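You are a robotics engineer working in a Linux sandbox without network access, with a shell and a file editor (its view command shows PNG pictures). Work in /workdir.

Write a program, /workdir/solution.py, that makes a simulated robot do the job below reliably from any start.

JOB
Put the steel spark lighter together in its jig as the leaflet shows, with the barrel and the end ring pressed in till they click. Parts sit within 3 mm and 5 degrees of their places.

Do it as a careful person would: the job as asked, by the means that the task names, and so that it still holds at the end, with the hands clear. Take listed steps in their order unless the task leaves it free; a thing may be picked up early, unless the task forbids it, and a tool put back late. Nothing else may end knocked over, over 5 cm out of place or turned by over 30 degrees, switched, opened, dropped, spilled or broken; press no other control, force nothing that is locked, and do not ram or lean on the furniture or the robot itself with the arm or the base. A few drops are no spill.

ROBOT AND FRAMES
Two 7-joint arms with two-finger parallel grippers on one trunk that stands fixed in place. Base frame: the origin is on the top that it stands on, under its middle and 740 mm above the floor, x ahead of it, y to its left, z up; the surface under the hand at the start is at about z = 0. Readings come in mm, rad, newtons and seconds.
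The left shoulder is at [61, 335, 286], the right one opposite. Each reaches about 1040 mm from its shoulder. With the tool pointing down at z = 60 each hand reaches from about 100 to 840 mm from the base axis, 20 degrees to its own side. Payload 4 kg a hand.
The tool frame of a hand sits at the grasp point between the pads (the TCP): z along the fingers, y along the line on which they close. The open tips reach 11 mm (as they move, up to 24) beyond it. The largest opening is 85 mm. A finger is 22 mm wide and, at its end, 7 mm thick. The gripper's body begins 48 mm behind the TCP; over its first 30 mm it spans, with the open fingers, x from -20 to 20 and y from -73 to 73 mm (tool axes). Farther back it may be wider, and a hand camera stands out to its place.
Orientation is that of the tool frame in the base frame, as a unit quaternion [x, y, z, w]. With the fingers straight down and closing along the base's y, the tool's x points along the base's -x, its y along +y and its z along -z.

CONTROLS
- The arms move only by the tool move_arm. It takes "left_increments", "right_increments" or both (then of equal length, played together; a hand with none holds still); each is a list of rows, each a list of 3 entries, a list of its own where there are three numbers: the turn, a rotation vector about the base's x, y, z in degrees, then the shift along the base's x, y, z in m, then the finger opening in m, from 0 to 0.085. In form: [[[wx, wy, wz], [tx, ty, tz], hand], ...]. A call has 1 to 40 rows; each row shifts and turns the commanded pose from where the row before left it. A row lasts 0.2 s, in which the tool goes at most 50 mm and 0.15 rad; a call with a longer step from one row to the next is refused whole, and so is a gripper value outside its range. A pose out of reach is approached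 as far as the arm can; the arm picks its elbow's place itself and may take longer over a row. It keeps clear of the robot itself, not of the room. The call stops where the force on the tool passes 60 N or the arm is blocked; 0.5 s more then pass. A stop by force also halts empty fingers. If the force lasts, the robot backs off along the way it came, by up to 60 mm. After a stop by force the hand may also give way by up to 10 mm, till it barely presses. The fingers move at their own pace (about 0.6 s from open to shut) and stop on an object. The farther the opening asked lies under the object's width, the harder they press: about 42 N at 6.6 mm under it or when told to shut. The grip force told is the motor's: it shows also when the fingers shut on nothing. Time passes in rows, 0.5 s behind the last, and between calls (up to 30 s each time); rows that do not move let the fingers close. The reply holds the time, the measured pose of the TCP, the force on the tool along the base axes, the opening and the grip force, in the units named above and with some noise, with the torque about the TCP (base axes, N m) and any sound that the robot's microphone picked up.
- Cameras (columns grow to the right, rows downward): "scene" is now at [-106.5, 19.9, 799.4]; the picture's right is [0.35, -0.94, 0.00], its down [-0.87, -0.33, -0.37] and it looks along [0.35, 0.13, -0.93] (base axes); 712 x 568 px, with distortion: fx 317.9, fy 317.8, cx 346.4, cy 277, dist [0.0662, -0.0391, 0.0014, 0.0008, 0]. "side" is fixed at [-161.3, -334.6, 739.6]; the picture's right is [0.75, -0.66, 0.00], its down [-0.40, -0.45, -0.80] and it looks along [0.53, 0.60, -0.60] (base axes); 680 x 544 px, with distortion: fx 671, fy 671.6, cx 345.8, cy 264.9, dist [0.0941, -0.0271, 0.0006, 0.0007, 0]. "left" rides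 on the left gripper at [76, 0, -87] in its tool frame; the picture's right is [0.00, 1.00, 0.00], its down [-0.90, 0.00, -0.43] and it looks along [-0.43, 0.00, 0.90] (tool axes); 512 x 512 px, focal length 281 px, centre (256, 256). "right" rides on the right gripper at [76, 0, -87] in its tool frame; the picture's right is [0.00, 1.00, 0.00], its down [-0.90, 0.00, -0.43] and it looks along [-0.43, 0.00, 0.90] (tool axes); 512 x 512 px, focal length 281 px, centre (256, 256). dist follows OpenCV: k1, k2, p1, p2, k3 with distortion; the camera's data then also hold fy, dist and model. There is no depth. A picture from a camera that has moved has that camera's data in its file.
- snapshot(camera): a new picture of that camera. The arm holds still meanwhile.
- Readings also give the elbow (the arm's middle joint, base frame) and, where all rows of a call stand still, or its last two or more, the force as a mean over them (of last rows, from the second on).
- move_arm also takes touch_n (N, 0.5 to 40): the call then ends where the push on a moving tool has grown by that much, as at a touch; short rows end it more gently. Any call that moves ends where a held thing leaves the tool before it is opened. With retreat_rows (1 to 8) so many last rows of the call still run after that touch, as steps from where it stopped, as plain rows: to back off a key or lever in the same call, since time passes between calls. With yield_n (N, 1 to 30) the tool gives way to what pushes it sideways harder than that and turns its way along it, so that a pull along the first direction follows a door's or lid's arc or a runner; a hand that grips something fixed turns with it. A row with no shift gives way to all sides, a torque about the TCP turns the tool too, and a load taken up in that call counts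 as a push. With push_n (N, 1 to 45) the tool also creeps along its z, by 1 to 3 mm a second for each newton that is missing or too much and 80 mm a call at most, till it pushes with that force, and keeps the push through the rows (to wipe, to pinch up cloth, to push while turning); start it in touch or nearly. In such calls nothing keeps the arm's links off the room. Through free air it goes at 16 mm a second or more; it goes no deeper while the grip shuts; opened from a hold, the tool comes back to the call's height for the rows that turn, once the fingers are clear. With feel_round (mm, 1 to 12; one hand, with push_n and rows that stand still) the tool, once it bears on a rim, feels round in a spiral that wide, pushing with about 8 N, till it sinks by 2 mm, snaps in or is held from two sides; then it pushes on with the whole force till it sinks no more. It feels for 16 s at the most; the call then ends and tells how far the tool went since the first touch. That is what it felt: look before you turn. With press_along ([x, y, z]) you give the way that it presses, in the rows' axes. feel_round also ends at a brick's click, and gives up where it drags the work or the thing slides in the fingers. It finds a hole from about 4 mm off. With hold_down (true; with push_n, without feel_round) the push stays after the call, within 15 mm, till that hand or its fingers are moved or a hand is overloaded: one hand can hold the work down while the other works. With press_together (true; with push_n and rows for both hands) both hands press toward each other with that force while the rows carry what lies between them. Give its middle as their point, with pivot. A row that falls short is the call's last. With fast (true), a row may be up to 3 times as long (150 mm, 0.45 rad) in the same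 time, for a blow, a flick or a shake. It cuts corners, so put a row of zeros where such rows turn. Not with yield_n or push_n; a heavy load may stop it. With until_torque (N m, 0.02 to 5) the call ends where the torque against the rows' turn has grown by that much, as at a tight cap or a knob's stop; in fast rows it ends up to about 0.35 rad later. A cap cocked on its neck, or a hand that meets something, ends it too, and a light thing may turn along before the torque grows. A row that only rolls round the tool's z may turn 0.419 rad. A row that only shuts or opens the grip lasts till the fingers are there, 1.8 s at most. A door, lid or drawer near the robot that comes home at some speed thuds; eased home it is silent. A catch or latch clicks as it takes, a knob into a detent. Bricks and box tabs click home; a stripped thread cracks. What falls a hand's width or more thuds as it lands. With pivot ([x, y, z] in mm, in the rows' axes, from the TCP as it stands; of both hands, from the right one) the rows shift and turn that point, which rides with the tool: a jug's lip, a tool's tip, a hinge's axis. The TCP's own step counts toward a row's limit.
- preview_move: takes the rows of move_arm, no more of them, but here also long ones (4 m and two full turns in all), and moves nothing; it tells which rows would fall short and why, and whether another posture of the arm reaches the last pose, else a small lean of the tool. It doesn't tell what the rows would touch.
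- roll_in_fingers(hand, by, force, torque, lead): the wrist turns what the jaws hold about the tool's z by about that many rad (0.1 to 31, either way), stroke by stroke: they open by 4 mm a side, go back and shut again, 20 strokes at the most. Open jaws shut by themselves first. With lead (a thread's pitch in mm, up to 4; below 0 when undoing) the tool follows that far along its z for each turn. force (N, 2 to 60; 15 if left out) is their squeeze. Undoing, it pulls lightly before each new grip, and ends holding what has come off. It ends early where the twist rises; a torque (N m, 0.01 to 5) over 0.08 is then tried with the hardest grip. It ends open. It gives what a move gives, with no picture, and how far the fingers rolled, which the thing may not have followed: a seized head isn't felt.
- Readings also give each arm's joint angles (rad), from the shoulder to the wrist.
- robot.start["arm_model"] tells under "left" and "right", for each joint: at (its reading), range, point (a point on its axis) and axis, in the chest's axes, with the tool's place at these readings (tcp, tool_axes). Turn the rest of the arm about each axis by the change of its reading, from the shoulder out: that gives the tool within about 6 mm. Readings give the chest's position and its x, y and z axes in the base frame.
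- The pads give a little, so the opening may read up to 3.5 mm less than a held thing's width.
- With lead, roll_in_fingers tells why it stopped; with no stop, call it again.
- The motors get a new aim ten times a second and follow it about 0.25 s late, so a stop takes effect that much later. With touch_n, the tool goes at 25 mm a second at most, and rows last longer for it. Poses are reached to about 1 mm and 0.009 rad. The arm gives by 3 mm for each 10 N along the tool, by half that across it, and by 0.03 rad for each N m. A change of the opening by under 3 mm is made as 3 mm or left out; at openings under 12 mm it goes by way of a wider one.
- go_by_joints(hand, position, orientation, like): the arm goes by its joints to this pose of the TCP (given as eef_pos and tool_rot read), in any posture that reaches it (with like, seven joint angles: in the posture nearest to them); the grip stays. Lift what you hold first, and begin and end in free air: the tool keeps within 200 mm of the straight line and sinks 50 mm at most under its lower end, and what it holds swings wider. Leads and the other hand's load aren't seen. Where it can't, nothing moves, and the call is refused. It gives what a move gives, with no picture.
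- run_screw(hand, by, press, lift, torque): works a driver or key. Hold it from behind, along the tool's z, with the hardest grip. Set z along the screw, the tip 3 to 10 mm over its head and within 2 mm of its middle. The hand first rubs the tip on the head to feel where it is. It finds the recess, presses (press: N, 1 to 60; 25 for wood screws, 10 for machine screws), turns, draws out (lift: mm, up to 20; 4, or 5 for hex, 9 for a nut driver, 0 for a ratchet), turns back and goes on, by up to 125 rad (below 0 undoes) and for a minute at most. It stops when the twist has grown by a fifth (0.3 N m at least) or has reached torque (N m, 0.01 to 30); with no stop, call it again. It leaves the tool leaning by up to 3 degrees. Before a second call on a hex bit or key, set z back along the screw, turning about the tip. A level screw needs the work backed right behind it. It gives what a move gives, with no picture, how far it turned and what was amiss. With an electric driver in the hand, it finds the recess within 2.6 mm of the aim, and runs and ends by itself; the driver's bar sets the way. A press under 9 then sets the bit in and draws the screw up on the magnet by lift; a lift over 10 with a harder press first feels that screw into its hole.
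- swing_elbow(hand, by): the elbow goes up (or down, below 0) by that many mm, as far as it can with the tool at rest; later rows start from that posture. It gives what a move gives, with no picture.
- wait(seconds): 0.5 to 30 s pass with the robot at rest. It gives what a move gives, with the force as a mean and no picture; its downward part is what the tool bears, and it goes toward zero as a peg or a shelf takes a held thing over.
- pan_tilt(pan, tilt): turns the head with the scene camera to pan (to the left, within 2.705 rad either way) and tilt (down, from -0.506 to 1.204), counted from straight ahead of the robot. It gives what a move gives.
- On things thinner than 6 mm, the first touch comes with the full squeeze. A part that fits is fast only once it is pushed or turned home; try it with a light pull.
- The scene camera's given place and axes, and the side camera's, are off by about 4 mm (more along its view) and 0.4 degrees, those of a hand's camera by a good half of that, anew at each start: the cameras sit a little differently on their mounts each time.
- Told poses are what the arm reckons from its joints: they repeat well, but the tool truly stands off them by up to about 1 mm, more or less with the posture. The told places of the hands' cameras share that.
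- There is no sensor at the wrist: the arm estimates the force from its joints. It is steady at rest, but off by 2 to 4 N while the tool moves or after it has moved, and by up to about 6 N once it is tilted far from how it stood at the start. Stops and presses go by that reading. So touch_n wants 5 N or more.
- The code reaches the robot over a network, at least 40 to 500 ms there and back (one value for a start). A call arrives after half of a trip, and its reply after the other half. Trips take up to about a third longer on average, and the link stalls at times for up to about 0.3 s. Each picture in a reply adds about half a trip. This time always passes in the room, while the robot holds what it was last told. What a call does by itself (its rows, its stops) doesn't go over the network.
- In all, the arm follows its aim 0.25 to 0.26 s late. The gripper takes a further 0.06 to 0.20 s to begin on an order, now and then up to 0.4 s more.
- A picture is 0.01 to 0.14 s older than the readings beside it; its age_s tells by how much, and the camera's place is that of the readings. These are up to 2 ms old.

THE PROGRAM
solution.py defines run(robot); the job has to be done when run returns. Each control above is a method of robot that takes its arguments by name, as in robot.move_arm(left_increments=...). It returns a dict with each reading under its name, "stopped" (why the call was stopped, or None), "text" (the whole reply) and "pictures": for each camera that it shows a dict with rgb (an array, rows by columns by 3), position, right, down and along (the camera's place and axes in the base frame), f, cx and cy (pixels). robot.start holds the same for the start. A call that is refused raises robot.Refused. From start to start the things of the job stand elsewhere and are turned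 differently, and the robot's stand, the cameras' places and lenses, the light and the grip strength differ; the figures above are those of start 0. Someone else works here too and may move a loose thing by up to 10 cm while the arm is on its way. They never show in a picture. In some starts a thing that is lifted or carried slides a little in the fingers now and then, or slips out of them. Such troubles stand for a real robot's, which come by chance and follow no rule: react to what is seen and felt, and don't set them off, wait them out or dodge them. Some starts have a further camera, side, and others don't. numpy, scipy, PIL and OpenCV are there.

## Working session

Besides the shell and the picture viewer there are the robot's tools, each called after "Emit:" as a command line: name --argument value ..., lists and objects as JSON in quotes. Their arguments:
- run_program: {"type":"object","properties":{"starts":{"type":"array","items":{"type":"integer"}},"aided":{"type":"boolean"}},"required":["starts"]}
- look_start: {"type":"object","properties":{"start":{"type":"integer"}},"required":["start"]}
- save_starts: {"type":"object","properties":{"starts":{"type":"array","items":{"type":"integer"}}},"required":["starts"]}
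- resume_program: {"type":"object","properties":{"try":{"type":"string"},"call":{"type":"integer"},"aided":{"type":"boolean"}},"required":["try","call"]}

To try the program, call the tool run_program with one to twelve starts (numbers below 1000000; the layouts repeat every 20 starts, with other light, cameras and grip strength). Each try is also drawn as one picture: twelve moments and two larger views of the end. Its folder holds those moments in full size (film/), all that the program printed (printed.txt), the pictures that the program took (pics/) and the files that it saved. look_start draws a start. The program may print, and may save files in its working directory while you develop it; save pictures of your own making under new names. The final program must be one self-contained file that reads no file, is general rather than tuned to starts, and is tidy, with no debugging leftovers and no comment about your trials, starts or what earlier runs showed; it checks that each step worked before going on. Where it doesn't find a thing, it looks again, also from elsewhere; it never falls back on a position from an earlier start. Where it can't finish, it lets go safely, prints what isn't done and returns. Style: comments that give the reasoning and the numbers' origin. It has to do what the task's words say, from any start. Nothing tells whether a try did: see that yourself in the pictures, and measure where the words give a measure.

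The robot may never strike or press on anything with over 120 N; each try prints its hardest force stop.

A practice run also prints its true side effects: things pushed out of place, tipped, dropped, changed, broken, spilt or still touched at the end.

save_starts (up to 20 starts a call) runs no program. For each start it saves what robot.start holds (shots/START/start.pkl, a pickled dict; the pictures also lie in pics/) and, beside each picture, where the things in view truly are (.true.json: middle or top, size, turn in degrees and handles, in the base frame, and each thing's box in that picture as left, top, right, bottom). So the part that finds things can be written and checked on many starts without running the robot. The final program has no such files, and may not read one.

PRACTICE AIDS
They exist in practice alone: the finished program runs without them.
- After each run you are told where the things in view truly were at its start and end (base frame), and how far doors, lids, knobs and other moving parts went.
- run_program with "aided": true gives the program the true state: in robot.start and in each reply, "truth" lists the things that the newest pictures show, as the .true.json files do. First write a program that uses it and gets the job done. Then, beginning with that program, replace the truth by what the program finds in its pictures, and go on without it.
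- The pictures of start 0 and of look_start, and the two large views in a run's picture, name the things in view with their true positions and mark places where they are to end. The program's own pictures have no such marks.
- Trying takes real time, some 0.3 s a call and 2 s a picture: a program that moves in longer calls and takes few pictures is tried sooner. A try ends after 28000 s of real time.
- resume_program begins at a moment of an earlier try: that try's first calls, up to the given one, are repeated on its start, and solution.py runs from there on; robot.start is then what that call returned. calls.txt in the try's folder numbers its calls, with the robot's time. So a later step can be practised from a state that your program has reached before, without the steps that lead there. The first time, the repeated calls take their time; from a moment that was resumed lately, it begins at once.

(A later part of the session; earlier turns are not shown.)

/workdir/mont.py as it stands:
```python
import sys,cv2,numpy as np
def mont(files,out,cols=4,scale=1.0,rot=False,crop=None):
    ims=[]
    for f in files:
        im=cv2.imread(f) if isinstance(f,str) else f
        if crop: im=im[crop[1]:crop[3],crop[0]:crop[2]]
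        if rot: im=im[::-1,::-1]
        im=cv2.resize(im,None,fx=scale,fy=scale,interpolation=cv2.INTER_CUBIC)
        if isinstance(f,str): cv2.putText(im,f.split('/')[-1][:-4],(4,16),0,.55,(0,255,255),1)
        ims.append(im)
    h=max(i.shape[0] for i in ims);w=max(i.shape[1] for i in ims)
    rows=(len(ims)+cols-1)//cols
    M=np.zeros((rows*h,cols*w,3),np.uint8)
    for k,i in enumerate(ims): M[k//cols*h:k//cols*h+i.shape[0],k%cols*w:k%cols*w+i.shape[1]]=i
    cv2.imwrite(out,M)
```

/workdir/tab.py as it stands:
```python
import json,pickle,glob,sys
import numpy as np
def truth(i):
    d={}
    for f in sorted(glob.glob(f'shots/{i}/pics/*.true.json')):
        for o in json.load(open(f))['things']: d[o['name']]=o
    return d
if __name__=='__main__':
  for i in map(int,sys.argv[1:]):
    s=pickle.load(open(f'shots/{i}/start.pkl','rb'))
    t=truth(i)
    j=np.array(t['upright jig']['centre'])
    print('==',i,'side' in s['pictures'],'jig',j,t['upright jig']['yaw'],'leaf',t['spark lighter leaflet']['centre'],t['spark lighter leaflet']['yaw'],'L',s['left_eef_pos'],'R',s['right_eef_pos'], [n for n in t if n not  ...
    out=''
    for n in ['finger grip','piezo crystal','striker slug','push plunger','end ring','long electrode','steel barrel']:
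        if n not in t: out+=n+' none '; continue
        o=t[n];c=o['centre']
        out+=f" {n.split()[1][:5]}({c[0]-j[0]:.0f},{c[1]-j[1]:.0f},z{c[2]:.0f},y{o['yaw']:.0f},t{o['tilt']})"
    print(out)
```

View /workdir/start0/pics/000_scene.png

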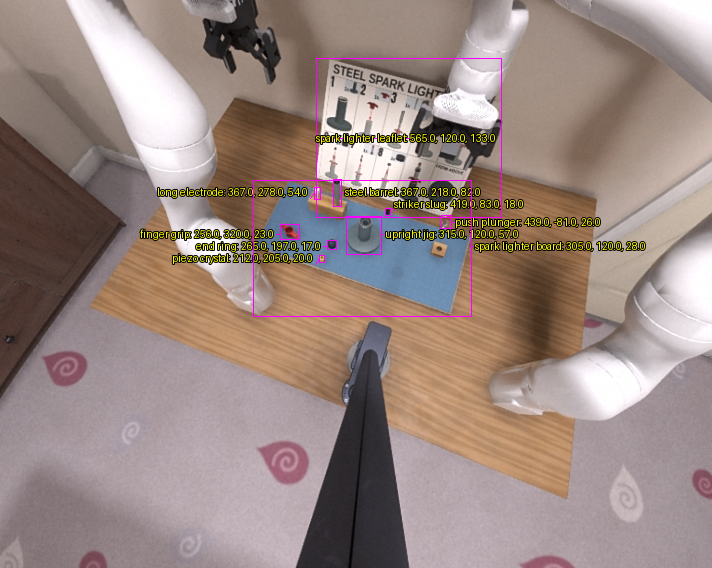

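View /workdir/a.png

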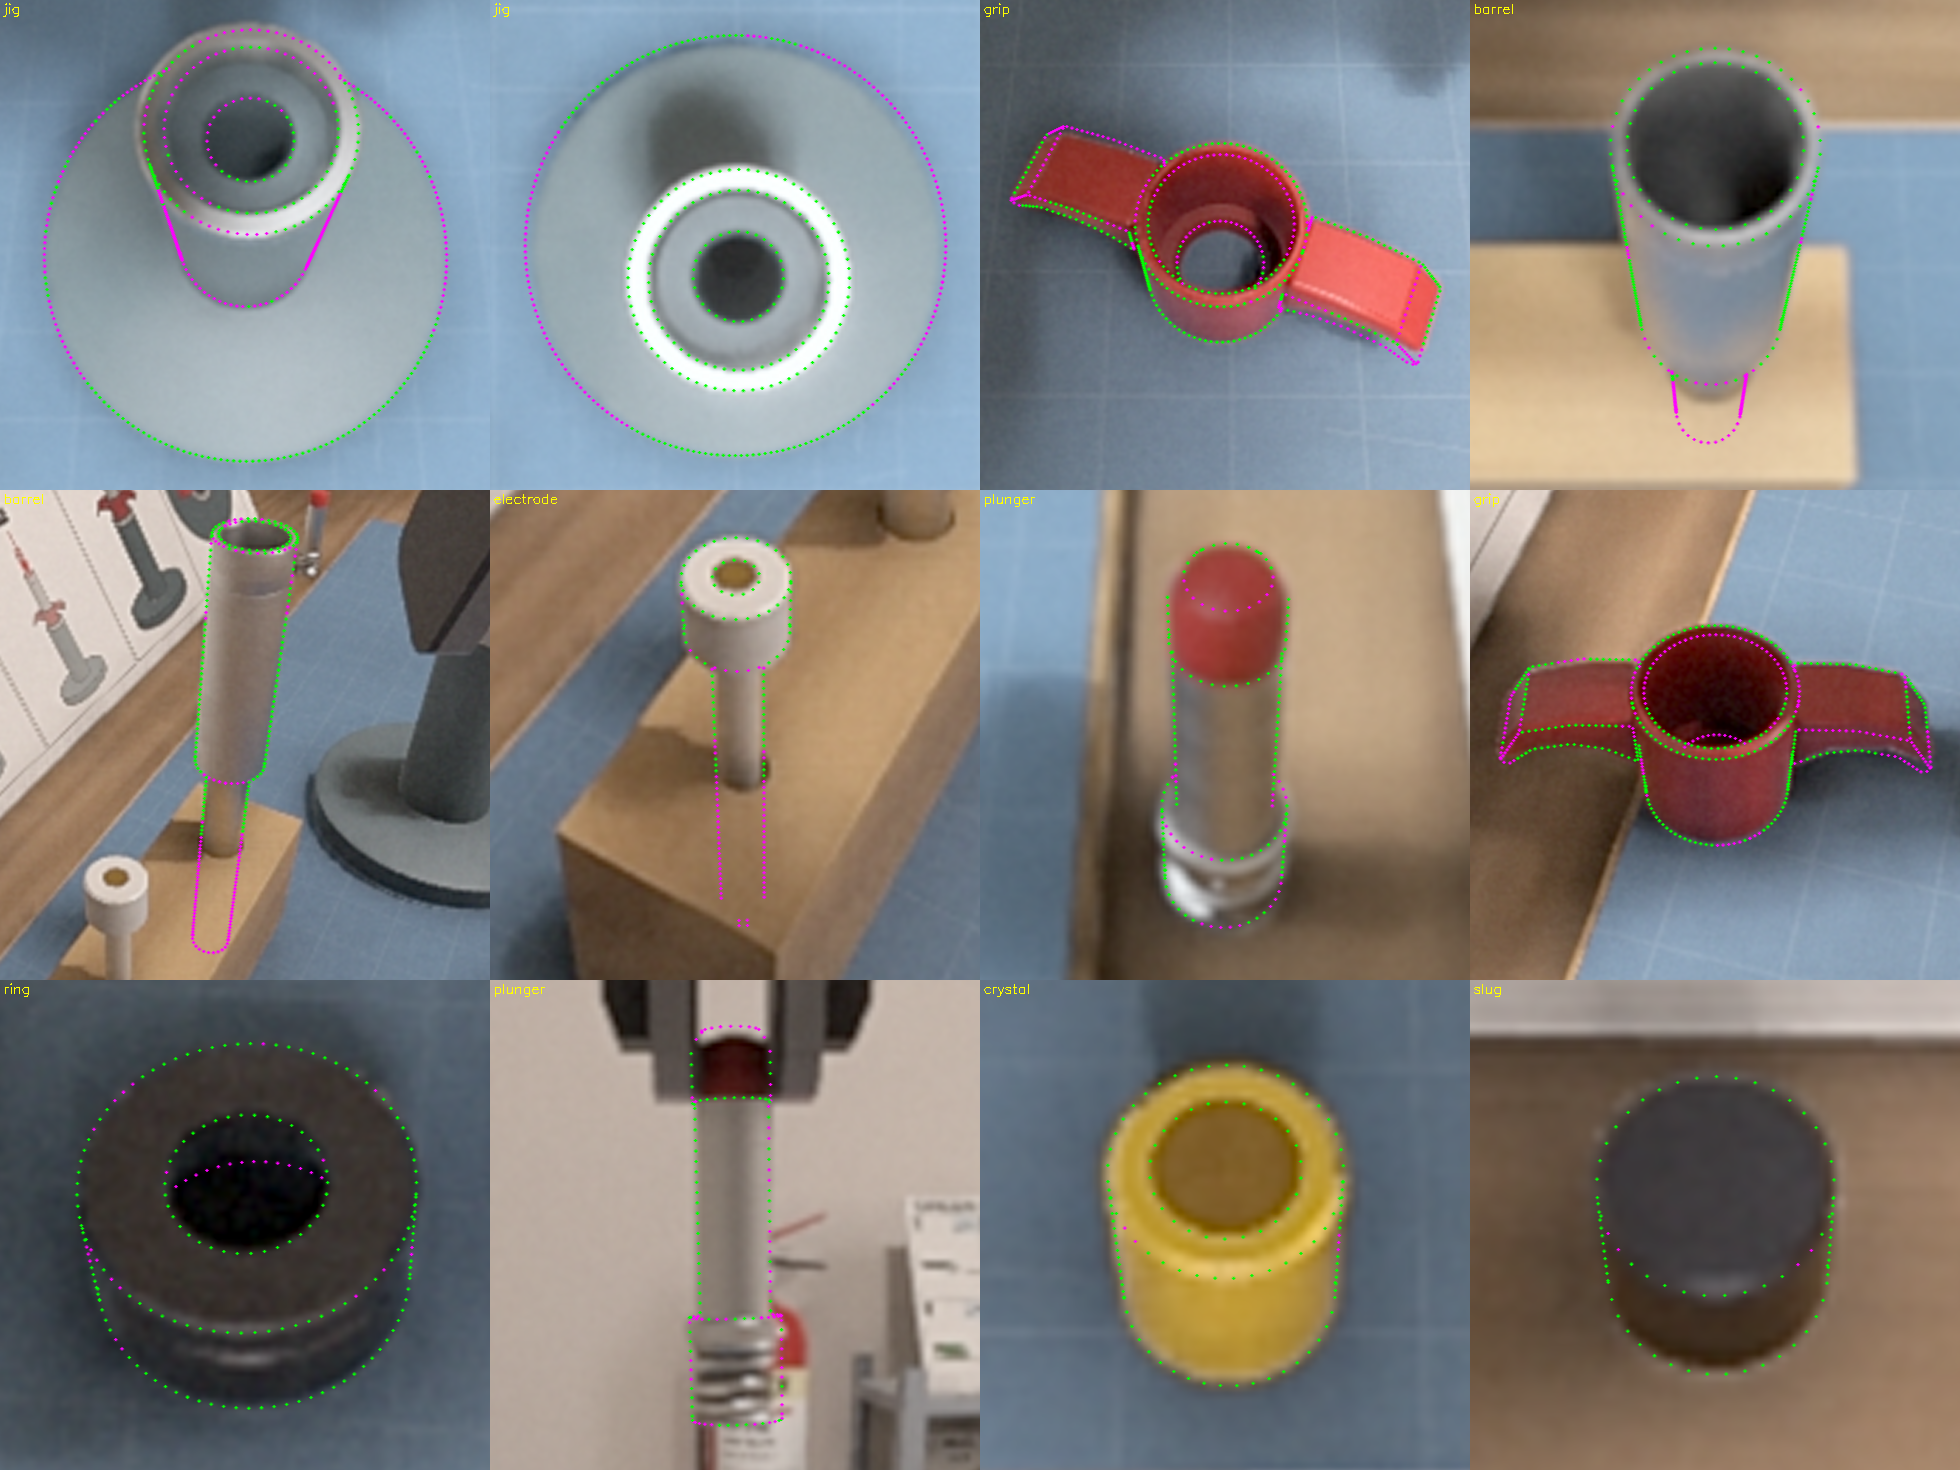

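```bash
cd /workdir && python3 tab.py $(seq 0 19); python3 -c "
import pickle,pprint
s=pickle.load(open('shots/0/start.pkl','rb'))
for k,v in s.items():
    if k=='pictures':
        for n,p in v.items(): print(n,{a:(b if a!='rgb' else b.shape) for a,b in p.items()})
    elif k=='text': print(v)
    else: print(k,v)
"; cat shots/0/pics/000_scene.true.json | head -c 3000
```

```text
== 0 True jig [315. 120.  57.] -90.0 leaf [565.0, 120.0, 133.0] -90.0 L [445.3, 440.3, 321.6] R [376.2, -4.8, 315.4] []
 grip(-59,200,z23,y69,t0) cryst(-103,85,z20,y-91,t0) slug(104,-37,z18,y100,t0) plung(124,-201,z26,y89,t0) ring(-50,77,z17,y-124,t0) elect(52,158,z54,y-90,t1) barre(52,98,z82,y-90,t0)
== 1 True jig [365.  20.  57.] -90.0 leaf [617.0, 28.0, 133.0] -89.0 L [433.6, 153.6, 316.4] R [425.0, -176.5, 351.1] []
 grip(-157,167,z12,y90,t90) cryst(121,48,z9,y-84,t0) slug(9,-264,z18,y158,t0) plung(15,-74,z37,y80,t0) ring(-75,-187,z17,y57,t0) elect(53,158,z54,y-90,t1) barre(52,98,z82,y-90,t0)
== 2 True jig [315. 120.  57.] -90.0 leaf [569.0, 106.0, 133.0] -91.0 L [490.7, 390.2, 304.6] R [451.7, -86.7, 287.2] []
 grip(-97,-48,z23,y-31,t0) cryst(-72,-153,z20,y150,t0) slug(121,-27,z7,y-175,t0) plung(106,17,z37,y-18,t0) ring(-116,-158,z17,y-175,t0) elect(52,158,z54,y-90,t1) barre(52,98,z82,y-90,t0)
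== 3 True jig [365.  20.  57.] -90.0 leaf [603.0, 50.0, 133.0] -90.0 L [396.9, 232.4, 291.1] R [446.9, -108.1, 266.7] []
 grip(129,173,z12,y-90,t90) cryst(-75,-11,z20,y-53,t0) slug(-22,-208,z18,y151,t0) plung(74,-193,z37,y-172,t0) ring(2,98,z17,y92,t0) elect(53,158,z54,y-90,t1) barre(52,98,z82,y-90,t0)
== 4 True jig [315. -30.  57.] -90.0 leaf [567.0, -14.0, 133.0] -90.0 L [537.7, 79.0, 352.9] R [487.8, -441.9, 329.3] []
 grip(61,217,z23,y-42,t0) cryst(-86,50,z20,y-58,t0) slug(126,-84,z7,y52,t0) plung(66,-244,z37,y60,t0) ring(-56,-258,z17,y-146,t0) elect(53,158,z54,y-90,t1) barre(52,98,z82,y-90,t0)
== 5 True jig [315.  20.  57.] -90.0 leaf [544.0, 38.0, 133.0] -90.0 L [435.4, 147.5, 298.5] R [478.9, -256.8, 283.6] []
 grip(-76,-18,z23,y-89,t0) cryst(-103,-76,z20,y-30,t0) slug(121,-228,z7,y137,t0) plung(-13,-172,z37,y121,t0) ring(-103,44,z17,y-114,t0) elect(53,158,z54,y-90,t1) barre(52,98,z82,y-90,t0)
== 6 True jig [265. -80.  57.] -90.0 leaf [517.0, -150.0, 133.0] -90.0 L [541.7, -42.7, 333.9] R [377.1, -493.7, 308.4] []
 grip(-121,205,z23,y-83,t0) cryst(-122,-123,z20,y161,t0) slug(57,-275,z18,y-177,t0) plung(-3,-295,z26,y-146,t0) ring(-102,-12,z17,y-14,t0) elect(53,158,z54,y-90,t1) barre(52,98,z82,y-90,t0)
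== 7 True jig [265. 120.  57.] -90.0 leaf [516.0, 82.0, 133.0] -89.0 L [491.0, 545.1, 293.9] R [368.7, 74.3, 327.9] []
 grip(-14,215,z23,y-35,t0) cryst(-104,-73,z20,y-103,t0) slug(92,-111,z18,y-102,t0) plung(137,-4,z15,y85,t70) ring(74,38,z17,y9,t0) elect(53,158,z54,y-90,t1) barre(52,98,z82,y-90,t0)
== 8 True jig [365. 120.  57.] -90.0 leaf [603.0, 57.0, 133.0] -93.0 L [465.2, 420.2, 349.6] R [373.6, -43.0, 311.6] []
 grip(-143,123,z12,y136,t0) cryst(12,87,z20,y7,t0) slug(-21,-199,z18,y-7,t0) plung(51,-238,z37,y-46,t0) ring(-53,-151,z17,y-107,t0) elect(53,158,z54,y-90,t1) barre(52,98,z82,y-90,t0)
== 9 True jig [365. -30.  57.] -90.0 leaf [599.0, -34.0, 133.0] -87.0 L [436.1, 146.0, 312.2] R [486.1, -244.2, 296.2] []
 grip(-122,88,z23,y-127,t0) cryst(102,83,z20,y121,t0) slug(73,-71,z18,y96,t0) plung(90,-137,z37,y94,t0) ring(-110,-100,z17,y176,t0) elect(53,158,z54,y-90,t1) barre(52,98,z82,y-90,t0)
== 10 True jig [365. -80.  57.] -90.0 leaf [619.0, -96.0, 133.0] -90.0 L [540.2, 58.1, 355.0] R [468.0, -276.6, 281.9] []
 grip(-35,195,z23,y-5,t0) cryst(-63,76,z20,y-138,t0) slug(130,-219,z7,y-22,t0) plung(137,-135,z13,y-70,t76) ring(-139,-130,z12,y153,t36) elect(53,158,z54,y-90,t1) barre(52,98,z82,y-90,t0)
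== 11 True jig [365.  20.  57.] -90.0 leaf [609.0, -14.0, 133.0] -90.0 L [437.7, 141.1, 343.1] R [484.3, -247.0, 330.4] []
 grip(-121,-196,z23,y-120,t0) cryst(-36,117,z20,y-168,t0) slug(66,-98,z18,y137,t0) plung(19,-179,z37,y140,t0) ring(-101,-36,z17,y32,t0) elect(53,158,z54,y-90,t1) barre(52,98,z82,y-90,t0)
== 12 True jig [365. -30.  57.] -90.0 leaf [622.0, -23.0, 133.0] -90.0 L [439.0, 136.1, 331.6] R [523.7, -377.4, 265.8] []
 grip(-94,212,z23,y-104,t0) cryst(-100,135,z20,y-57,t0) slug(0,-161,z18,y-135,t0) plung(130,-201,z26,y160,t0) ring(-50,-290,z12,y124,t33) elect(53,158,z54,y-90,t1) barre(52,98,z82,y-90,t0)
== 13 True jig [315.  70.  57.] -90.0 leaf [565.0, 70.0, 133.0] -90.0 L [428.6, 166.4, 321.8] R [484.0, -247.1, 286.4] []
 grip(-41,81,z23,y165,t0) cryst(-115,-206,z20,y-116,t0) slug(140,-29,z7,y84,t180) plung(81,-228,z37,y-43,t0) ring(119,38,z12,y154,t36) elect(52,158,z54,y-90,t1) barre(52,98,z82,y-90,t0)
== 14 True jig [315. 120.  57.] -90.0 leaf [546.0, 143.0, 133.0] -91.0 L [405.1, 504.6, 298.2] R [375.1, 29.6, 352.8] []
 grip(-76,-132,z23,y96,t0) cryst(-113,139,z20,y155,t0) slug(-20,-256,z18,y-97,t0) plung(64,-78,z37,y161,t0) ring(-87,56,z17,y28,t0) elect(53,158,z54,y-90,t1) barre(52,98,z82,y-90,t0)
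== 15 True jig [365. 120.  57.] -90.0 leaf [595.0, 134.0, 133.0] -90.0 L [462.6, 423.1, 293.3] R [374.4, -32.0, 289.9] []
 grip(-27,103,z23,y-130,t0) cryst(-117,-44,z20,y-178,t0) slug(90,-101,z18,y-136,t0) plung(-38,-75,z37,y-99,t0) ring(-138,-209,z12,y23,t37) elect(53,158,z54,y-90,t1) barre(52,98,z82,y-90,t0)
== 16 True jig [365.  70.  57.] -90.0 leaf [602.0, 90.0, 133.0] -93.0 L [548.7, 376.6, 245.8] R [372.2, -53.4, 304.4] []
 grip(-112,150,z23,y12,t0) cryst(-31,157,z20,y52,t0) slug(92,-6,z18,y-84,t0) plung(72,-62,z37,y-19,t0) ring(-145,-223,z6,y-42,t0) elect(53,158,z54,y-90,t1) barre(52,98,z82,y-90,t0)
== 17 True jig [365.  70.  57.] -90.0 leaf [613.0, 71.0, 133.0] -90.0 L [418.8, 191.0, 266.4] R [432.8, -155.3, 362.1] []
 grip(97,29,z23,y15,t0) cryst(-72,1,z20,y85,t0) slug(-41,-115,z18,y157,t0) plung(83,-152,z37,y136,t0) ring(-86,-68,z17,y156,t0) elect(53,158,z54,y-90,t1) barre(52,98,z82,y-90,t0)
== 18 True jig [315. -30.  57.] -90.0 leaf [565.0, -30.0, 133.0] -90.0 L [368.4, 75.4, 325.1] R [447.3, -308.8, 299.2] []
 grip(96,248,z23,y20,t0) cryst(-67,-183,z20,y-21,t0) slug(131,-151,z7,y-43,t0) plung(70,-227,z37,y-152,t0) ring(-49,107,z17,y-20,t0) elect(53,158,z54,y-90,t1) barre(52,98,z82,y-90,t0)
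== 19 True jig [365.  20.  57.] -90.0 leaf [610.0, 89.0, 133.0] -92.0 L [433.3, 153.1, 324.7] R [431.2, -160.0, 315.2] []
 grip(-89,35,z23,y106,t0) cryst(-55,-275,z20,y-139,t0) slug(-24,-143,z18,y99,t0) plung(9,-95,z37,y-84,t0) ring(-146,191,z6,y-124,t0) elect(53,158,z54,y-90,t1) barre(52,98,z82,y-90,t0)
stopped None
clock: 0.0
left_eef_pos: [445.3, 440.3, 321.6]
left_tool_rot: [0.002, 1.0, -0.001, 0.0]
left_force: [0.0, 0.0, 0.0]
left_wrist_torque: [0.0, 0.0, 0.0]
left_finger_gap: 85.3
left_finger_force: 0.0
left_joint angles: [0.201, 0.243, 0.627, 1.571, -0.145, 1.375, -2.698]
left_elbow: [164.1, 316.0, 692.9]
right_eef_pos: [376.2, -4.8, 315.4]
right_tool_rot: [0.0, 1.0, 0.0, 0.0]
right_force: [0.0, 0.0, 0.0]
right_wrist_torque: [0.0, 0.0, 0.0]
right_finger_gap: 85.3
right_finger_force: 0.0
right_joint angles: [0.798, 0.349, 0.002, 1.401, -0.002, 1.391, 2.347]
right_elbow: [163.9, -231.1, 681.0]
chest position: [0.0, -0.2, 285.7]
chest axes: [[1.0, 0.0004, 0.0], [-0.0004, 1.0, 0.0], [0.0, 0.0, 1.0]]
head pan, tilt: [0.358, 1.19]
clock 0.0
left_eef_pos [445.3, 440.3, 321.6]
left_tool_rot [0.002, 1.0, -0.001, 0.0]
left_force [0.0, 0.0, 0.0]
left_wrist_torque [0.0, 0.0, 0.0]
left_finger_gap 85.3
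left_finger_force 0.0
left_joint angles [0.201, 0.243, 0.627, 1.571, -0.145, 1.375, -2.698]
left_elbow [164.1, 316.0, 692.9]
right_eef_pos [376.2, -4.8, 315.4]
right_tool_rot [0.0, 1.0, 0.0, 0.0]
right_force [0.0, 0.0, 0.0]
right_wrist_torque [0.0, 0.0, 0.0]
right_finger_gap 85.3
right_finger_force 0.0
right_joint angles [0.798, 0.349, 0.002, 1.401, -0.002, 1.391, 2.347]
right_elbow [163.9, -231.1, 681.0]
chest position [0.0, -0.2, 285.7]
chest axes [[1.0, 0.0004, 0.0], [-0.0004, 1.0, 0.0], [0.0, 0.0, 1.0]]
head pan, tilt [0.358, 1.19]
scene {'position': array([-106.5,   19.9,  799.4]), 'right': array([ 0.3503, -0.9366,  0.    ]), 'down': array([-0.8698, -0.3253, -0.3711]), 'along': array([ 0.3476,  0.13  , -0.9286]), 'f': 317.9, 'cx': 346.4, 'cy': 277.0, 'fy': 317.8, 'dist': array([ 0.0662, -0.0391,  0.0014,  0.0008,  0.    ]), 'model': 'radial', 'age_s': 0.099, 'rgb': (568, 712, 3)}
right {'position': array([301. ,  -4.5, 402.6]), 'right': array([3.e-04, 1.e+00, 4.e-04]), 'down': array([ 9.027e-01, -4.000e-04,  4.303e-01]), 'along': array([ 4.303e-01,  2.000e-04, -9.027e-01]), 'f': 281.4, 'cx': 256.0, 'cy': 256.0, 'age_s': 0.098, 'rgb': (512, 512, 3)}
left {'position': array([369.6, 440.4, 408.5]), 'right': array([ 0.0045,  1.    , -0.0017]), 'down': array([ 0.9028, -0.0033,  0.4302]), 'along': array([ 0.4301, -0.0035, -0.9028]), 'f': 281.4, 'cx': 256.0, 'cy': 256.0, 'age_s': 0.074, 'rgb': (512, 512, 3)}
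side {'position': array([-161.3, -334.6,  739.6]), 'right': array([ 0.753, -0.658,  0.   ]), 'down': array([-0.396 , -0.4532, -0.7987]), 'along': array([ 0.5255,  0.6014, -0.6018]), 'f': 671.0, 'cx': 345.8, 'cy': 264.9, 'fy': 671.6, 'dist': array([ 0.0941, -0.0271,  0.0006,  0.0007,  0.    ]), 'model': 'radial', 'age_s': 0.075, 'rgb': (544, 680, 3)}
arm_model {'left': {'at': [0.20036, 0.24312, 0.62588, 1.57045, -0.14521, 1.37602, -2.69758], 'range': [[-3.05433, 3.05433], [-2.19911, 2.19911], [-3.05433, 3.05433], [0.03491, 2.53073], [-3.05433, 3.05433], [-2.04204, 2.04204], [-3.05433, 3.05433]], 'point': [[60.0, 330.0, -128.3], [61.1, 335.3, 0.0], [112.0, 331.4, 204.2], [164.1, 315.6, 407.5], [351.6, 396.8, 366.1], [445.7, 440.9, 345.4], [445.7, 440.5, 178.0]], 'axis': [[0.0, 0.0, -1.0], [0.199, 0.98, 0.0], [0.2359, -0.0479, 0.9706], [-0.396, 0.9074, 0.141], [0.8875, 0.4176, -0.1947], [-0.4259, 0.9048, -0.0009], [-0.0007, -0.0013, -1.0]], 'slides': [False, False, False, False, False, False, False], 'tcp': [445.6, 440.4, 35.9], 'tool_axes': [[-1.0, 0.0041, 0.0007], [0.0041, 1.0, -0.0013], [-0.0007, -0.0013, -1.0]]}, 'right': {'at': [0.79692, 0.34907, 0.00244, 1.40185, -0.00175, 1.3905, 2.34694], 'range': [[-3.05433, 3.05433], [-2.19911, 2.19911], [-3.05433, 3.05433], [0.03491, 2.53073], [-3.05433, 3.05433], [-2.04204, 2.04204], [-3.05433, 3.05433]], 'point': [[60.0, -330.0, -128.3], [63.8, -333.8, 0.0], [118.7, -286.8, 197.7], [164.4, -230.8, 395.4], [303.5, -80.0, 358.1], [376.4, -5.6, 339.1], [376.2, -5.3, 171.7]], 'axis': [[0.0, 0.0, 1.0], [-0.7153, 0.6989, 0.0], [-0.239, -0.2446, -0.9397], [-0.7136, 0.7005, -0.0008], [-0.6893, -0.702, 0.179], [-0.7134, 0.7007, 0.0009], [0.0005, -0.0008, 1.0]], 'slides': [False, False, False, False, False, False, False], 'tcp': [376.2,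 -5.2, 29.6], 'tool_axes': [[-1.0, 0.0002, 0.0005], [0.0002, 1.0, 0.0008], [-0.0005, 0.0008, -1.0]]}}
{"time_s": 0.0, "things": [{"name": "finger grip", "centre": [256.0, 320.0, 23.0], "size": [65.0, 24.0, 24.0], "yaw": 69.0, "tilt": 0, "foot_top_z": [11.0, 35.0], "box": [280, 224, 299, 239]}, {"name": "long electrode", "centre": [367.0, 278.0, 54.0], "size": [14.0, 14.0, 86.0], "yaw": -90.0, "tilt": 1, "foot_top_z": [11.0, 97.0], "box": [314, 187, 320, 199]}, {"name": "piezo crystal", "centre": [212.0, 205.0, 20.0], "size": [14.0, 14.0, 18.0], "yaw": -91.0, "tilt": 0, "foot_top_z": [11.0, 29.0], "box": [319, 255, 324, 262]}, {"name": "striker slug", "centre": [419.0, 83.0, 18.0], "size": [14.0, 14.0, 14.0], "yaw": 100.0, "tilt": 0, "foot_top_z": [11.0, 25.0], "box": [385, 208, 390, 215]}, {"name": "push plunger", "centre": [439.0, -81.0, 26.0], "size": [14.0, 14.0, 53.0], "yaw": 89.0, "tilt": 0, "foot_top_z": [0.0, 53.0], "box": [441, 215, 451, 228]}, {"name": "steel barrel", "centre": [367.0, 218.0, 82.0], "size": [19.0, 19.0, 142.0], "yaw": -90.0, "tilt": 0, "foot_top_z": [11.0, 153.0], "box": [333, 179, 341, 206]}, {"name": "end ring", "centre": [265.0, 197.0, 17.0], "size": [25.0, 25.0, 12.0], "yaw": -124.0, "tilt": 0, "foot_top_z": [11.0, 23.0], "box": [327, 240, 336, 249]}, {"name": "upright jig", "centre": [315.0, 120.0, 57.0], "size": [96.0, 96.0, 92.0], "yaw": -90.0, "tilt": 0, "foot_top_z": [11.0, 103.0], "box": [346, 216, 381, 254]}, {"name": "spark lighter leaflet", "centre": [565.0, 120.0, 133.0], "size": [420.0, 193.0, 265.0], "yaw": -90.0, "tilt": 0, "foot_top_z": [0.0, 265.0], "box": [316, 58, 501, 217]}, {"name": "spark lighter board", "centre": [305.0, 120.0, 28.0], "size": [560.0, 240.0, 56.0], "yaw": -90.0, "tilt": 0, "foot_top_z": [0.0, 56.0], "box":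 [253, 180, 471, 316]}]}
```

```bash
cd /workdir && ls runs/002_start0/pics | head -40; ls runs/006_start14/pics | grep png | tr '\n' ' '; cat solution.py; tail -30 runs/008_start17/printed.txt | cut -c1-300
```

```text
000_left.json
000_left.png
000_right.json
000_right.png
000_scene.json
000_scene.png
000_side.json
000_side.png
003_right.json
003_right.png
006_right.json
006_right.png
008_right.json
008_right.png
010_right.json
010_right.png
013_right.json
013_right.png
015_right.json
015_right.png
017_right.json
017_right.png
019_right.json
019_right.png
101_right.png 107_right.png 116_right.png 129_right.png 130_left.png 134_right.png 138_right.png 139_left.png 145_right.png 154_right.png 166_right.png 167_left.png 171_right.png 176_right.png 177_left.png 182_right.png 191_right.png 199_right.png 200_left.png 203_right.png 208_right.png 209_left.png 214_right.png 223_right.png 235_right.png 236_left.png 239_right.png 244_right.png 245_left.png 250_right.png 259_right.png 271_right.png 272_left.png 276_right.png 277_left.png 282_right.png 283_left.png 288_right.png 289_left.png import numpy as np, cv2, pickle
from scipy.spatial.transform import Rotation as Rot
np.set_printoptions(precision=2,suppress=True)
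DOWN=np.array([[-1.,0,0],[0,1,0],[0,0,-1]])
def Rz(a): return Rot.from_euler('z',a,degrees=True).as_matrix()
def Ry(a): return Rot.from_euler('y',a,degrees=True).as_matrix()
def Rx(a): return Rot.from_euler('x',a,degrees=True).as_matrix()
class Arm:
    def __init__(s,robot,side):
        s.r=robot;s.side=side;s.up(robot.start);s.gap=min(85,s.last[side+'_finger_gap']);s.cp=s.p.copy();s.cR=s.R.copy()
    def up(s,rep):
        s.last=rep;s.p=np.array(rep[s.side+'_eef_pos'],float);s.R=Rot.from_quat(rep[s.side+'_tool_rot']).as_matrix();return rep
    def go(s,p=None,R=None,gap=None,step=40,rstep=8,hold=0,**k):
        p=s.cp if p is None else np.array(p,float)
        if R is None:R=s.cR
        if gap is not None:s.gap=gap
        d=p-s.cp; w=Rot.from_matrix(R@s.cR.T).as_rotvec(degrees=True)
        n=max(1,int(np.ceil(max(np.linalg.norm(d)/step,np.linalg.norm(w)/rstep))))
        rows=[[list(w/n),list(d/n/1000),s.gap/1000]]*n+[[[0,0,0],[0,0,0],s.gap/1000]]*hold
        for i in range(0,len(rows),40):
            rep=s.up(s.r.move_arm(**{s.side+'_increments':rows[i:i+40]},**k))
            if rep['stopped']: break
        if 'out of reach' in rep['text']: s.say('REACH')
        if rep['stopped'] or 'out of reach' in rep['text'] or 'push_n' in k:
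            if rep['stopped'] and np.linalg.norm(d)>0 and 'push_n' not in k:
                u=d/np.linalg.norm(d); s.cp=s.cp+u*((s.p-s.cp)@u); s.cR=R
            else: s.cp=s.p.copy();s.cR=s.R.copy()
        else: s.cp=p.copy();s.cR=R
        return rep
    def fine(s,p,tol=.25,n=5):
        s.go(p,hold=1)
        for i in range(n):
            e=p-s.p
            if np.linalg.norm(e[:2])<tol: break
            s.go(s.cp+e*[1,1,0]*.8,hold=1)
    def dz(s,d,**k): return s.go(s.cp+[0,0,d],**k)
    def say(s,tag=''):
        L=s.last;sd=s.side
        print(tag,'t',L['clock'],'p',s.p,'F',L[sd+'_force'],'T',L[sd+'_wrist_torque'],'gap',L[sd+'_finger_gap'],L[sd+'_finger_force'],[l[:200] for l in L['text'].split('\n') if not l.startswith(('left_','right_','clock','chest','head','left joints','right joints'))])
    def snap(s):
        return s.r.snapshot(camera=s.side)
    def campose(s,target,dist,R,off=(0,0)):
        along=R@np.array([-.43,0,.903]);down=R@np.array([-.903,0,-.43]);right=R@np.array([0,1.,0])
        v=along+off[0]*right+off[1]*down;v/=np.linalg.norm(v)
        return np.array(target)-dist*v-R@np.array([76,0,-87.])
def run(robot):
    A=Arm(robot,'right');B=Arm(robot,'left')
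    T={o['name'].split()[-1]:o for o in robot.start['truth']}
    C={k:np.array(o['centre']) for k,o in T.items()}
    J=C['jig'];TIP=24.2;log=[]
    def snap(X,tag):
        r=X.snap();log.append(dict(tag=tag,side=X.side,pic=r['pictures'][X.side],A=(A.p,A.R,A.last['right_finger_gap']),B=(B.p,B.R),truth=r['truth'],q=(A.last['right_joint angles'],B.last['left_joint angles'])))
    S=np.array([330,-200,330.])
    RB=Rz(-100)@Ry(-45)@DOWN
    def obs(t,d,tag):
        B.go(B.campose(t,d,RB,(0,.35)),RB,hold=1);snap(B,tag)
    def park(): B.go([420,330,380],Rz(-100)@Ry(-20)@DOWN)
    A.go([A.cp[0],A.cp[1],330]);park()
    def pick(n,ztip,w,yaw,views,tip=TIP):
        c=C[n];park() if n in('barrel','electrode') else 0
        A.go([A.cp[0],A.cp[1],290]);A.go([c[0],c[1],290],Rz(yaw)@DOWN,gap=min(85,w+16))
        A.go([c[0],c[1],ztip+tip+15],step=30);A.fine(np.array([c[0],c[1],ztip+tip]),.5,3);snap(A,n+' pre');A.go(gap=0,hold=3);A.say('gripped');snap(A,n+' held')
        p0=A.p.copy();R0=A.cR
        A.dz(20,step=10);A.go([p0[0],p0[1],290]);A.go(S,DOWN)
        for R,dz,d in views:
            A.go(R=R,hold=1);obs(S+R[:,2]*(tip+dz),d,n+' side')
        park();A.go(R=DOWN)
        return p0,R0,w
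    def back(p0,R0,w):
        A.go([p0[0],p0[1],290],R0);A.go(p0+[0,0,50]);A.fine(p0+[0,0,48]);A.dz(-47.5,step=5,touch_n=8);A.go(gap=min(85,w+16),hold=2);A.dz(60)
    back(*pick('grip',11+14,65,T['grip']['yaw']-90,[(Rz(-100)@DOWN,0,200),(Rz(-10)@DOWN,0,200),(Rx(50)@Rz(-100)@DOWN,0,200)],17.6))
    back(*pick('ring',11+7,25,0,[(Rz(-100)@DOWN,0,200),(Rx(40)@Rz(-100)@DOWN,0,200)]))
    back(*pick('plunger',56,11,0,[(Rz(-100)@DOWN,20,200)]))
    back(*pick('electrode',89,14,0,[(Rz(-100)@DOWN,35,200)]))
    back(*pick('barrel',140,19,0,[(Rz(-100)@DOWN,60,200)]))
    pickle.dump(log,open('log.pkl','wb'))
REACH t 49.9 p [459.   94.2 261.9] F [0.1, -3.2, -4.5] T [0.11, -0.11, -0.12] gap 31.6 37.7 ['right hand out of reach, approached as far as the arm can: row 3 (row 3: the arm would meet the other arm; short by 39.0 mm and 0.0 rad)', 'stops so far: 1', 'stopped in row 4 (right hand): the arm was bloc
gripped t 76.3 p [279.4   2.5  46.4] F [2.5, -1.3, 0.6] T [0.06, 0.22, -0.08] gap 0.0 30.5 ['stops so far: 2', 'stopped in row 3 (right hand): the held thing left the tool; the commanded pose is now the measured one']
REACH t 93.8 p [402.3 161.  339.2] F [0.1, -2.3, -0.2] T [0.19, -0.01, -0.16] gap 85.2 0.0 ['left hand out of reach, approached as far as the arm can: row 7 (row 7: joint 6, 7 at its end (1 is at the shoulder); short by 22.0 mm and 0.017 rad)', 'stops so far: 2']
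gripped t 122.0 p [447.9 -82.   80.3] F [2.2, -1.3, 1.9] T [0.06, 0.27, -0.06] gap 10.8 37.8 ['stops so far: 2']
REACH t 136.4 p [384.9 129.5 334.5] F [1.2, -1.7, 0.5] T [0.2, 0.27, -0.24] gap 85.2 0.1 ['left hand out of reach, approached as far as the arm can: row 7 (row 7: joint 6, 7 at its end (1 is at the shoulder); short by 15.0 mm and 0.017 rad)', 'stops so far: 2']
REACH t 154.4 p [384.4 133.6 335.7] F [1.3, -4.0, -0.9] T [0.41, 0.17, -0.25] gap 85.2 0.1 ['left hand out of reach, approached as far as the arm can: row 1 (row 1: joint 6, 7 at its end (1 is at the shoulder); short by 31.0 mm and 0.035 rad)', 'stops so far: 2']
REACH t 158.6 p [425.1  92.  292.6] F [3.5, -4.9, 2.8] T [0.22, 0.33, -0.15] gap 30.0 0.1 ['right hand out of reach, approached as far as the arm can: row 6 (row 6: the arm would meet the other arm; short by 7.0 mm and 0.0 rad)', 'stops so far: 3', 'stopped in row 7 (right hand): the arm was blocked
REACH t 159.9 p [430.8 112.5 272.2] F [3.4, -35.1, 25.3] T [2.83, -0.05, -0.43] gap 28.4 0.1 ['right hand out of reach, approached as far as the arm can: row 2 (row 2: the arm would meet the other arm; short by 3.0 mm and 0.0 rad)', 'stops so far: 3']
REACH t 161.1 p [430.7 112.4 272.2] F [3.5, -35.0, 25.3] T [2.84, -0.04, -0.43] gap 28.4 0.1 ['right hand out of reach, approached as far as the arm can: row 1 (row 1: the arm would meet the other arm; short by 39.0 mm and 0.0 rad)', 'stops so far: 3']
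REACH t 162.2 p [430.7 112.4 272.2] F [3.4, -35.0, 25.2] T [2.82, -0.05, -0.43] gap 28.4 0.1 ['right hand out of reach, approached as far as the arm can: row 1 (row 1: the arm would meet the other arm; short by 31.0 mm and 0.0 rad)', 'stops so far: 3']
REACH t 163.3 p [430.7 112.4 272.2] F [3.4, -35.0, 25.3] T [2.84, -0.05, -0.43] gap 28.4 0.1 ['right hand out of reach, approached as far as the arm can: row 1 (row 1: the arm would meet the other arm; short by 31.0 mm and 0.0 rad)', 'stops so far: 3']
REACH t 164.4 p [430.7 112.4 272.2] F [3.5, -35.0, 25.3] T [2.83, -0.04, -0.42] gap 28.4 0.1 ['right hand out of reach, approached as far as the arm can: row 1 (row 1: the arm would meet the other arm; short by 31.0 mm and 0.0 rad)', 'stops so far: 3']
gripped t 166.9 p [429.9 118.3 274.4] F [3.3, -25.3, 27.4] T [3.01, -0.03, -0.4] gap 0.0 26.3 ['stops so far: 3']
REACH t 181.8 p [393.  172.4 324.7] F [0.9, -3.0, -1.9] T [0.13, 0.08, -0.19] gap 85.2 0.0 ['left hand out of reach, approached as far as the arm can: row 8 (row 8: joint 6, 7 at its end (1 is at the shoulder); short by 38.0 mm and 0.035 rad)', 'stops so far: 3']
REACH t 201.4 p [402.5 173.9 334.5] F [0.1, -2.1, -0.5] T [0.24, -0.04, -0.05] gap 85.2 0.0 ['left hand out of reach, approached as far as the arm can: row 1 (row 1: joint 6, 7 at its end (1 is at the shoulder); short by 34.0 mm and 0.035 rad)', 'stops so far: 4']
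REACH t 203.4 p [421.4 143.4 292.6] F [9.6, -23.8, 0.0] T [3.44, 1.15, -0.3] gap 34.8 0.1 ['right hand out of reach, approached as far as the arm can: row 2 (row 2: the arm would meet the other arm; short by 21.0 mm and 0.017 rad)', 'stops so far: 4']
REACH t 204.4 p [421.3 143.4 292.6] F [9.4, -23.7, -0.4] T [3.39, 1.12, -0.3] gap 34.8 0.1 ['right hand out of reach, approached as far as the arm can: row 1 (row 1: the arm would meet the other arm; short by 29.0 mm and 0.0 rad)', 'stops so far: 4']
REACH t 205.3 p [421.3 143.4 292.6] F [9.3, -23.7, -0.3] T [3.4, 1.12, -0.29] gap 34.8 0.1 ['right hand out of reach, approached as far as the arm can: row 1 (row 1: the arm would meet the other arm; short by 33.0 mm and 0.0 rad)', 'stops so far: 4']
REACH t 206.2 p [421.3 143.4 292.6] F [9.3, -23.6, -0.4] T [3.39, 1.12, -0.28] gap 34.8 0.0 ['right hand out of reach, approached as far as the arm can: row 1 (row 1: the arm would meet the other arm; short by 20.0 mm and 0.0 rad)', 'stops so far: 4']
REACH t 207.2 p [421.3 143.4 292.6] F [9.3, -23.6, -0.3] T [3.39, 1.13, -0.28] gap 34.8 0.2 ['right hand out of reach, approached as far as the arm can: row 1 (row 1: the arm would meet the other arm; short by 20.0 mm and 0.0 rad)', 'stops so far: 4']
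REACH t 208.1 p [421.3 143.4 292.6] F [9.3, -23.6, -0.4] T [3.38, 1.17, -0.29] gap 34.8 0.0 ['right hand out of reach, approached as far as the arm can: row 1 (row 1: the arm would meet the other arm; short by 20.0 mm and 0.0 rad)', 'stops so far: 4']
gripped t 210.2 p [421.  143.9 292.7] F [9.5, -24.4, -0.3] T [3.45, 1.11, -0.22] gap 0.0 30.6 ['stops so far: 4']
REACH t 212.6 p [420.9 143.7 295.9] F [9.5, -23.9, 2.1] T [3.22, 1.36, -0.19] gap 0.0 30.6 ['right hand out of reach, approached as far as the arm can: row 1 (row 1: the arm would meet the other arm; short by 4.0 mm and 0.0 rad)', 'stops so far: 4']
REACH t 223.8 p [386.  134.2 317.4] F [0.4, -2.5, -0.3] T [0.23, -0.05, -0.02] gap 85.2 0.1 ['left hand out of reach, approached as far as the arm can: row 7 (row 7: joint 6, 7 at its end (1 is at the shoulder); short by 11.0 mm and 0.017 rad)', 'stops so far: 4']
REACH t 229.6 p [407.1 112.3 301.3] F [-15.1, -35.5, -13.8] T [3.53, -1.5, 0.39] gap 0.0 31.2 ['right hand out of reach, approached as far as the arm can: row 9 (row 9: the arm would meet the other arm; short by 29.0 mm and 0.0 rad)', 'stops so far: 4']
REACH t 231.7 p [408.7 116.2 314.1] F [0.9, -1.3, 0.6] T [-0.12, 0.09, -0.16] gap 0.0 31.0 ['right hand out of reach, approached as far as the arm can: row 2 (row 2: the arm would meet the other arm; short by 24.0 mm and 0.0 rad)', 'stops so far: 5, the hardest at 67 N', 'stopped in row 2 (left hand
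REACH t 235.1 p [414.9 131.3 331.3] F [-14.4, -41.7, -24.9] T [1.59, -1.13, 0.53] gap 0.0 30.1 ['right hand out of reach, approached as far as the arm can: row 1 (row 1: joint 6 at its end (1 is at the shoulder); short by 7.0 mm and 0.0 rad)', 'stops so far: 5, the hardest at 67 N']
REACH t 236.0 p [414.7 131.3 331.8] F [-14.3, -42.9, -26.8] T [1.52, -1.12, 0.5] gap 0.0 30.4 ['right hand out of reach, approached as far as the arm can: row 1 (row 1: joint 6 at its end (1 is at the shoulder); short by 9.0 mm and 0.0 rad)', 'stops so far: 5, the hardest at 67 N']
REACH t 236.9 p [414.4 131.8 332.2] F [-14.4, -43.3, -26.8] T [1.71, -1.24, 0.58] gap 0.0 30.1 ['right hand out of reach, approached as far as the arm can: row 1 (row 1: joint 6 at its end (1 is at the shoulder); short by 9.0 mm and 0.0 rad)', 'stops so far: 5, the hardest at 67 N']
REACH t 242.9 p [420.9 134.6 330.4] F [-0.2, -4.1, -17.2] T [-1.07, -0.02, -0.25] gap 33.6 0.1 ['right hand out of reach, approached as far as the arm can: row 1 (row 1: joint 6 at its end (1 is at the shoulder); short by 9.0 mm and 0.017 rad)', 'stops so far: 5, the hardest at 67 N']
```

```bash
cd /workdir && python3 -c "
from mont import mont
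r='runs/002_start0/pics/'
mont([r+f for f in ['003_right.png','006_right.png','008_right.png','010_right.png','013_right.png','015_right.png','017_right.png','019_right.png']],'a.png',4,rot=True)
r='runs/006_start14/pics/'
mont([r+f for f in ['130_left.png','139_left.png','167_left.png','236_left.png','245_left.png','272_left.png','283_left.png','289_left.png']],'b.png',4,rot=True)
"
```

```text
(no output)
```

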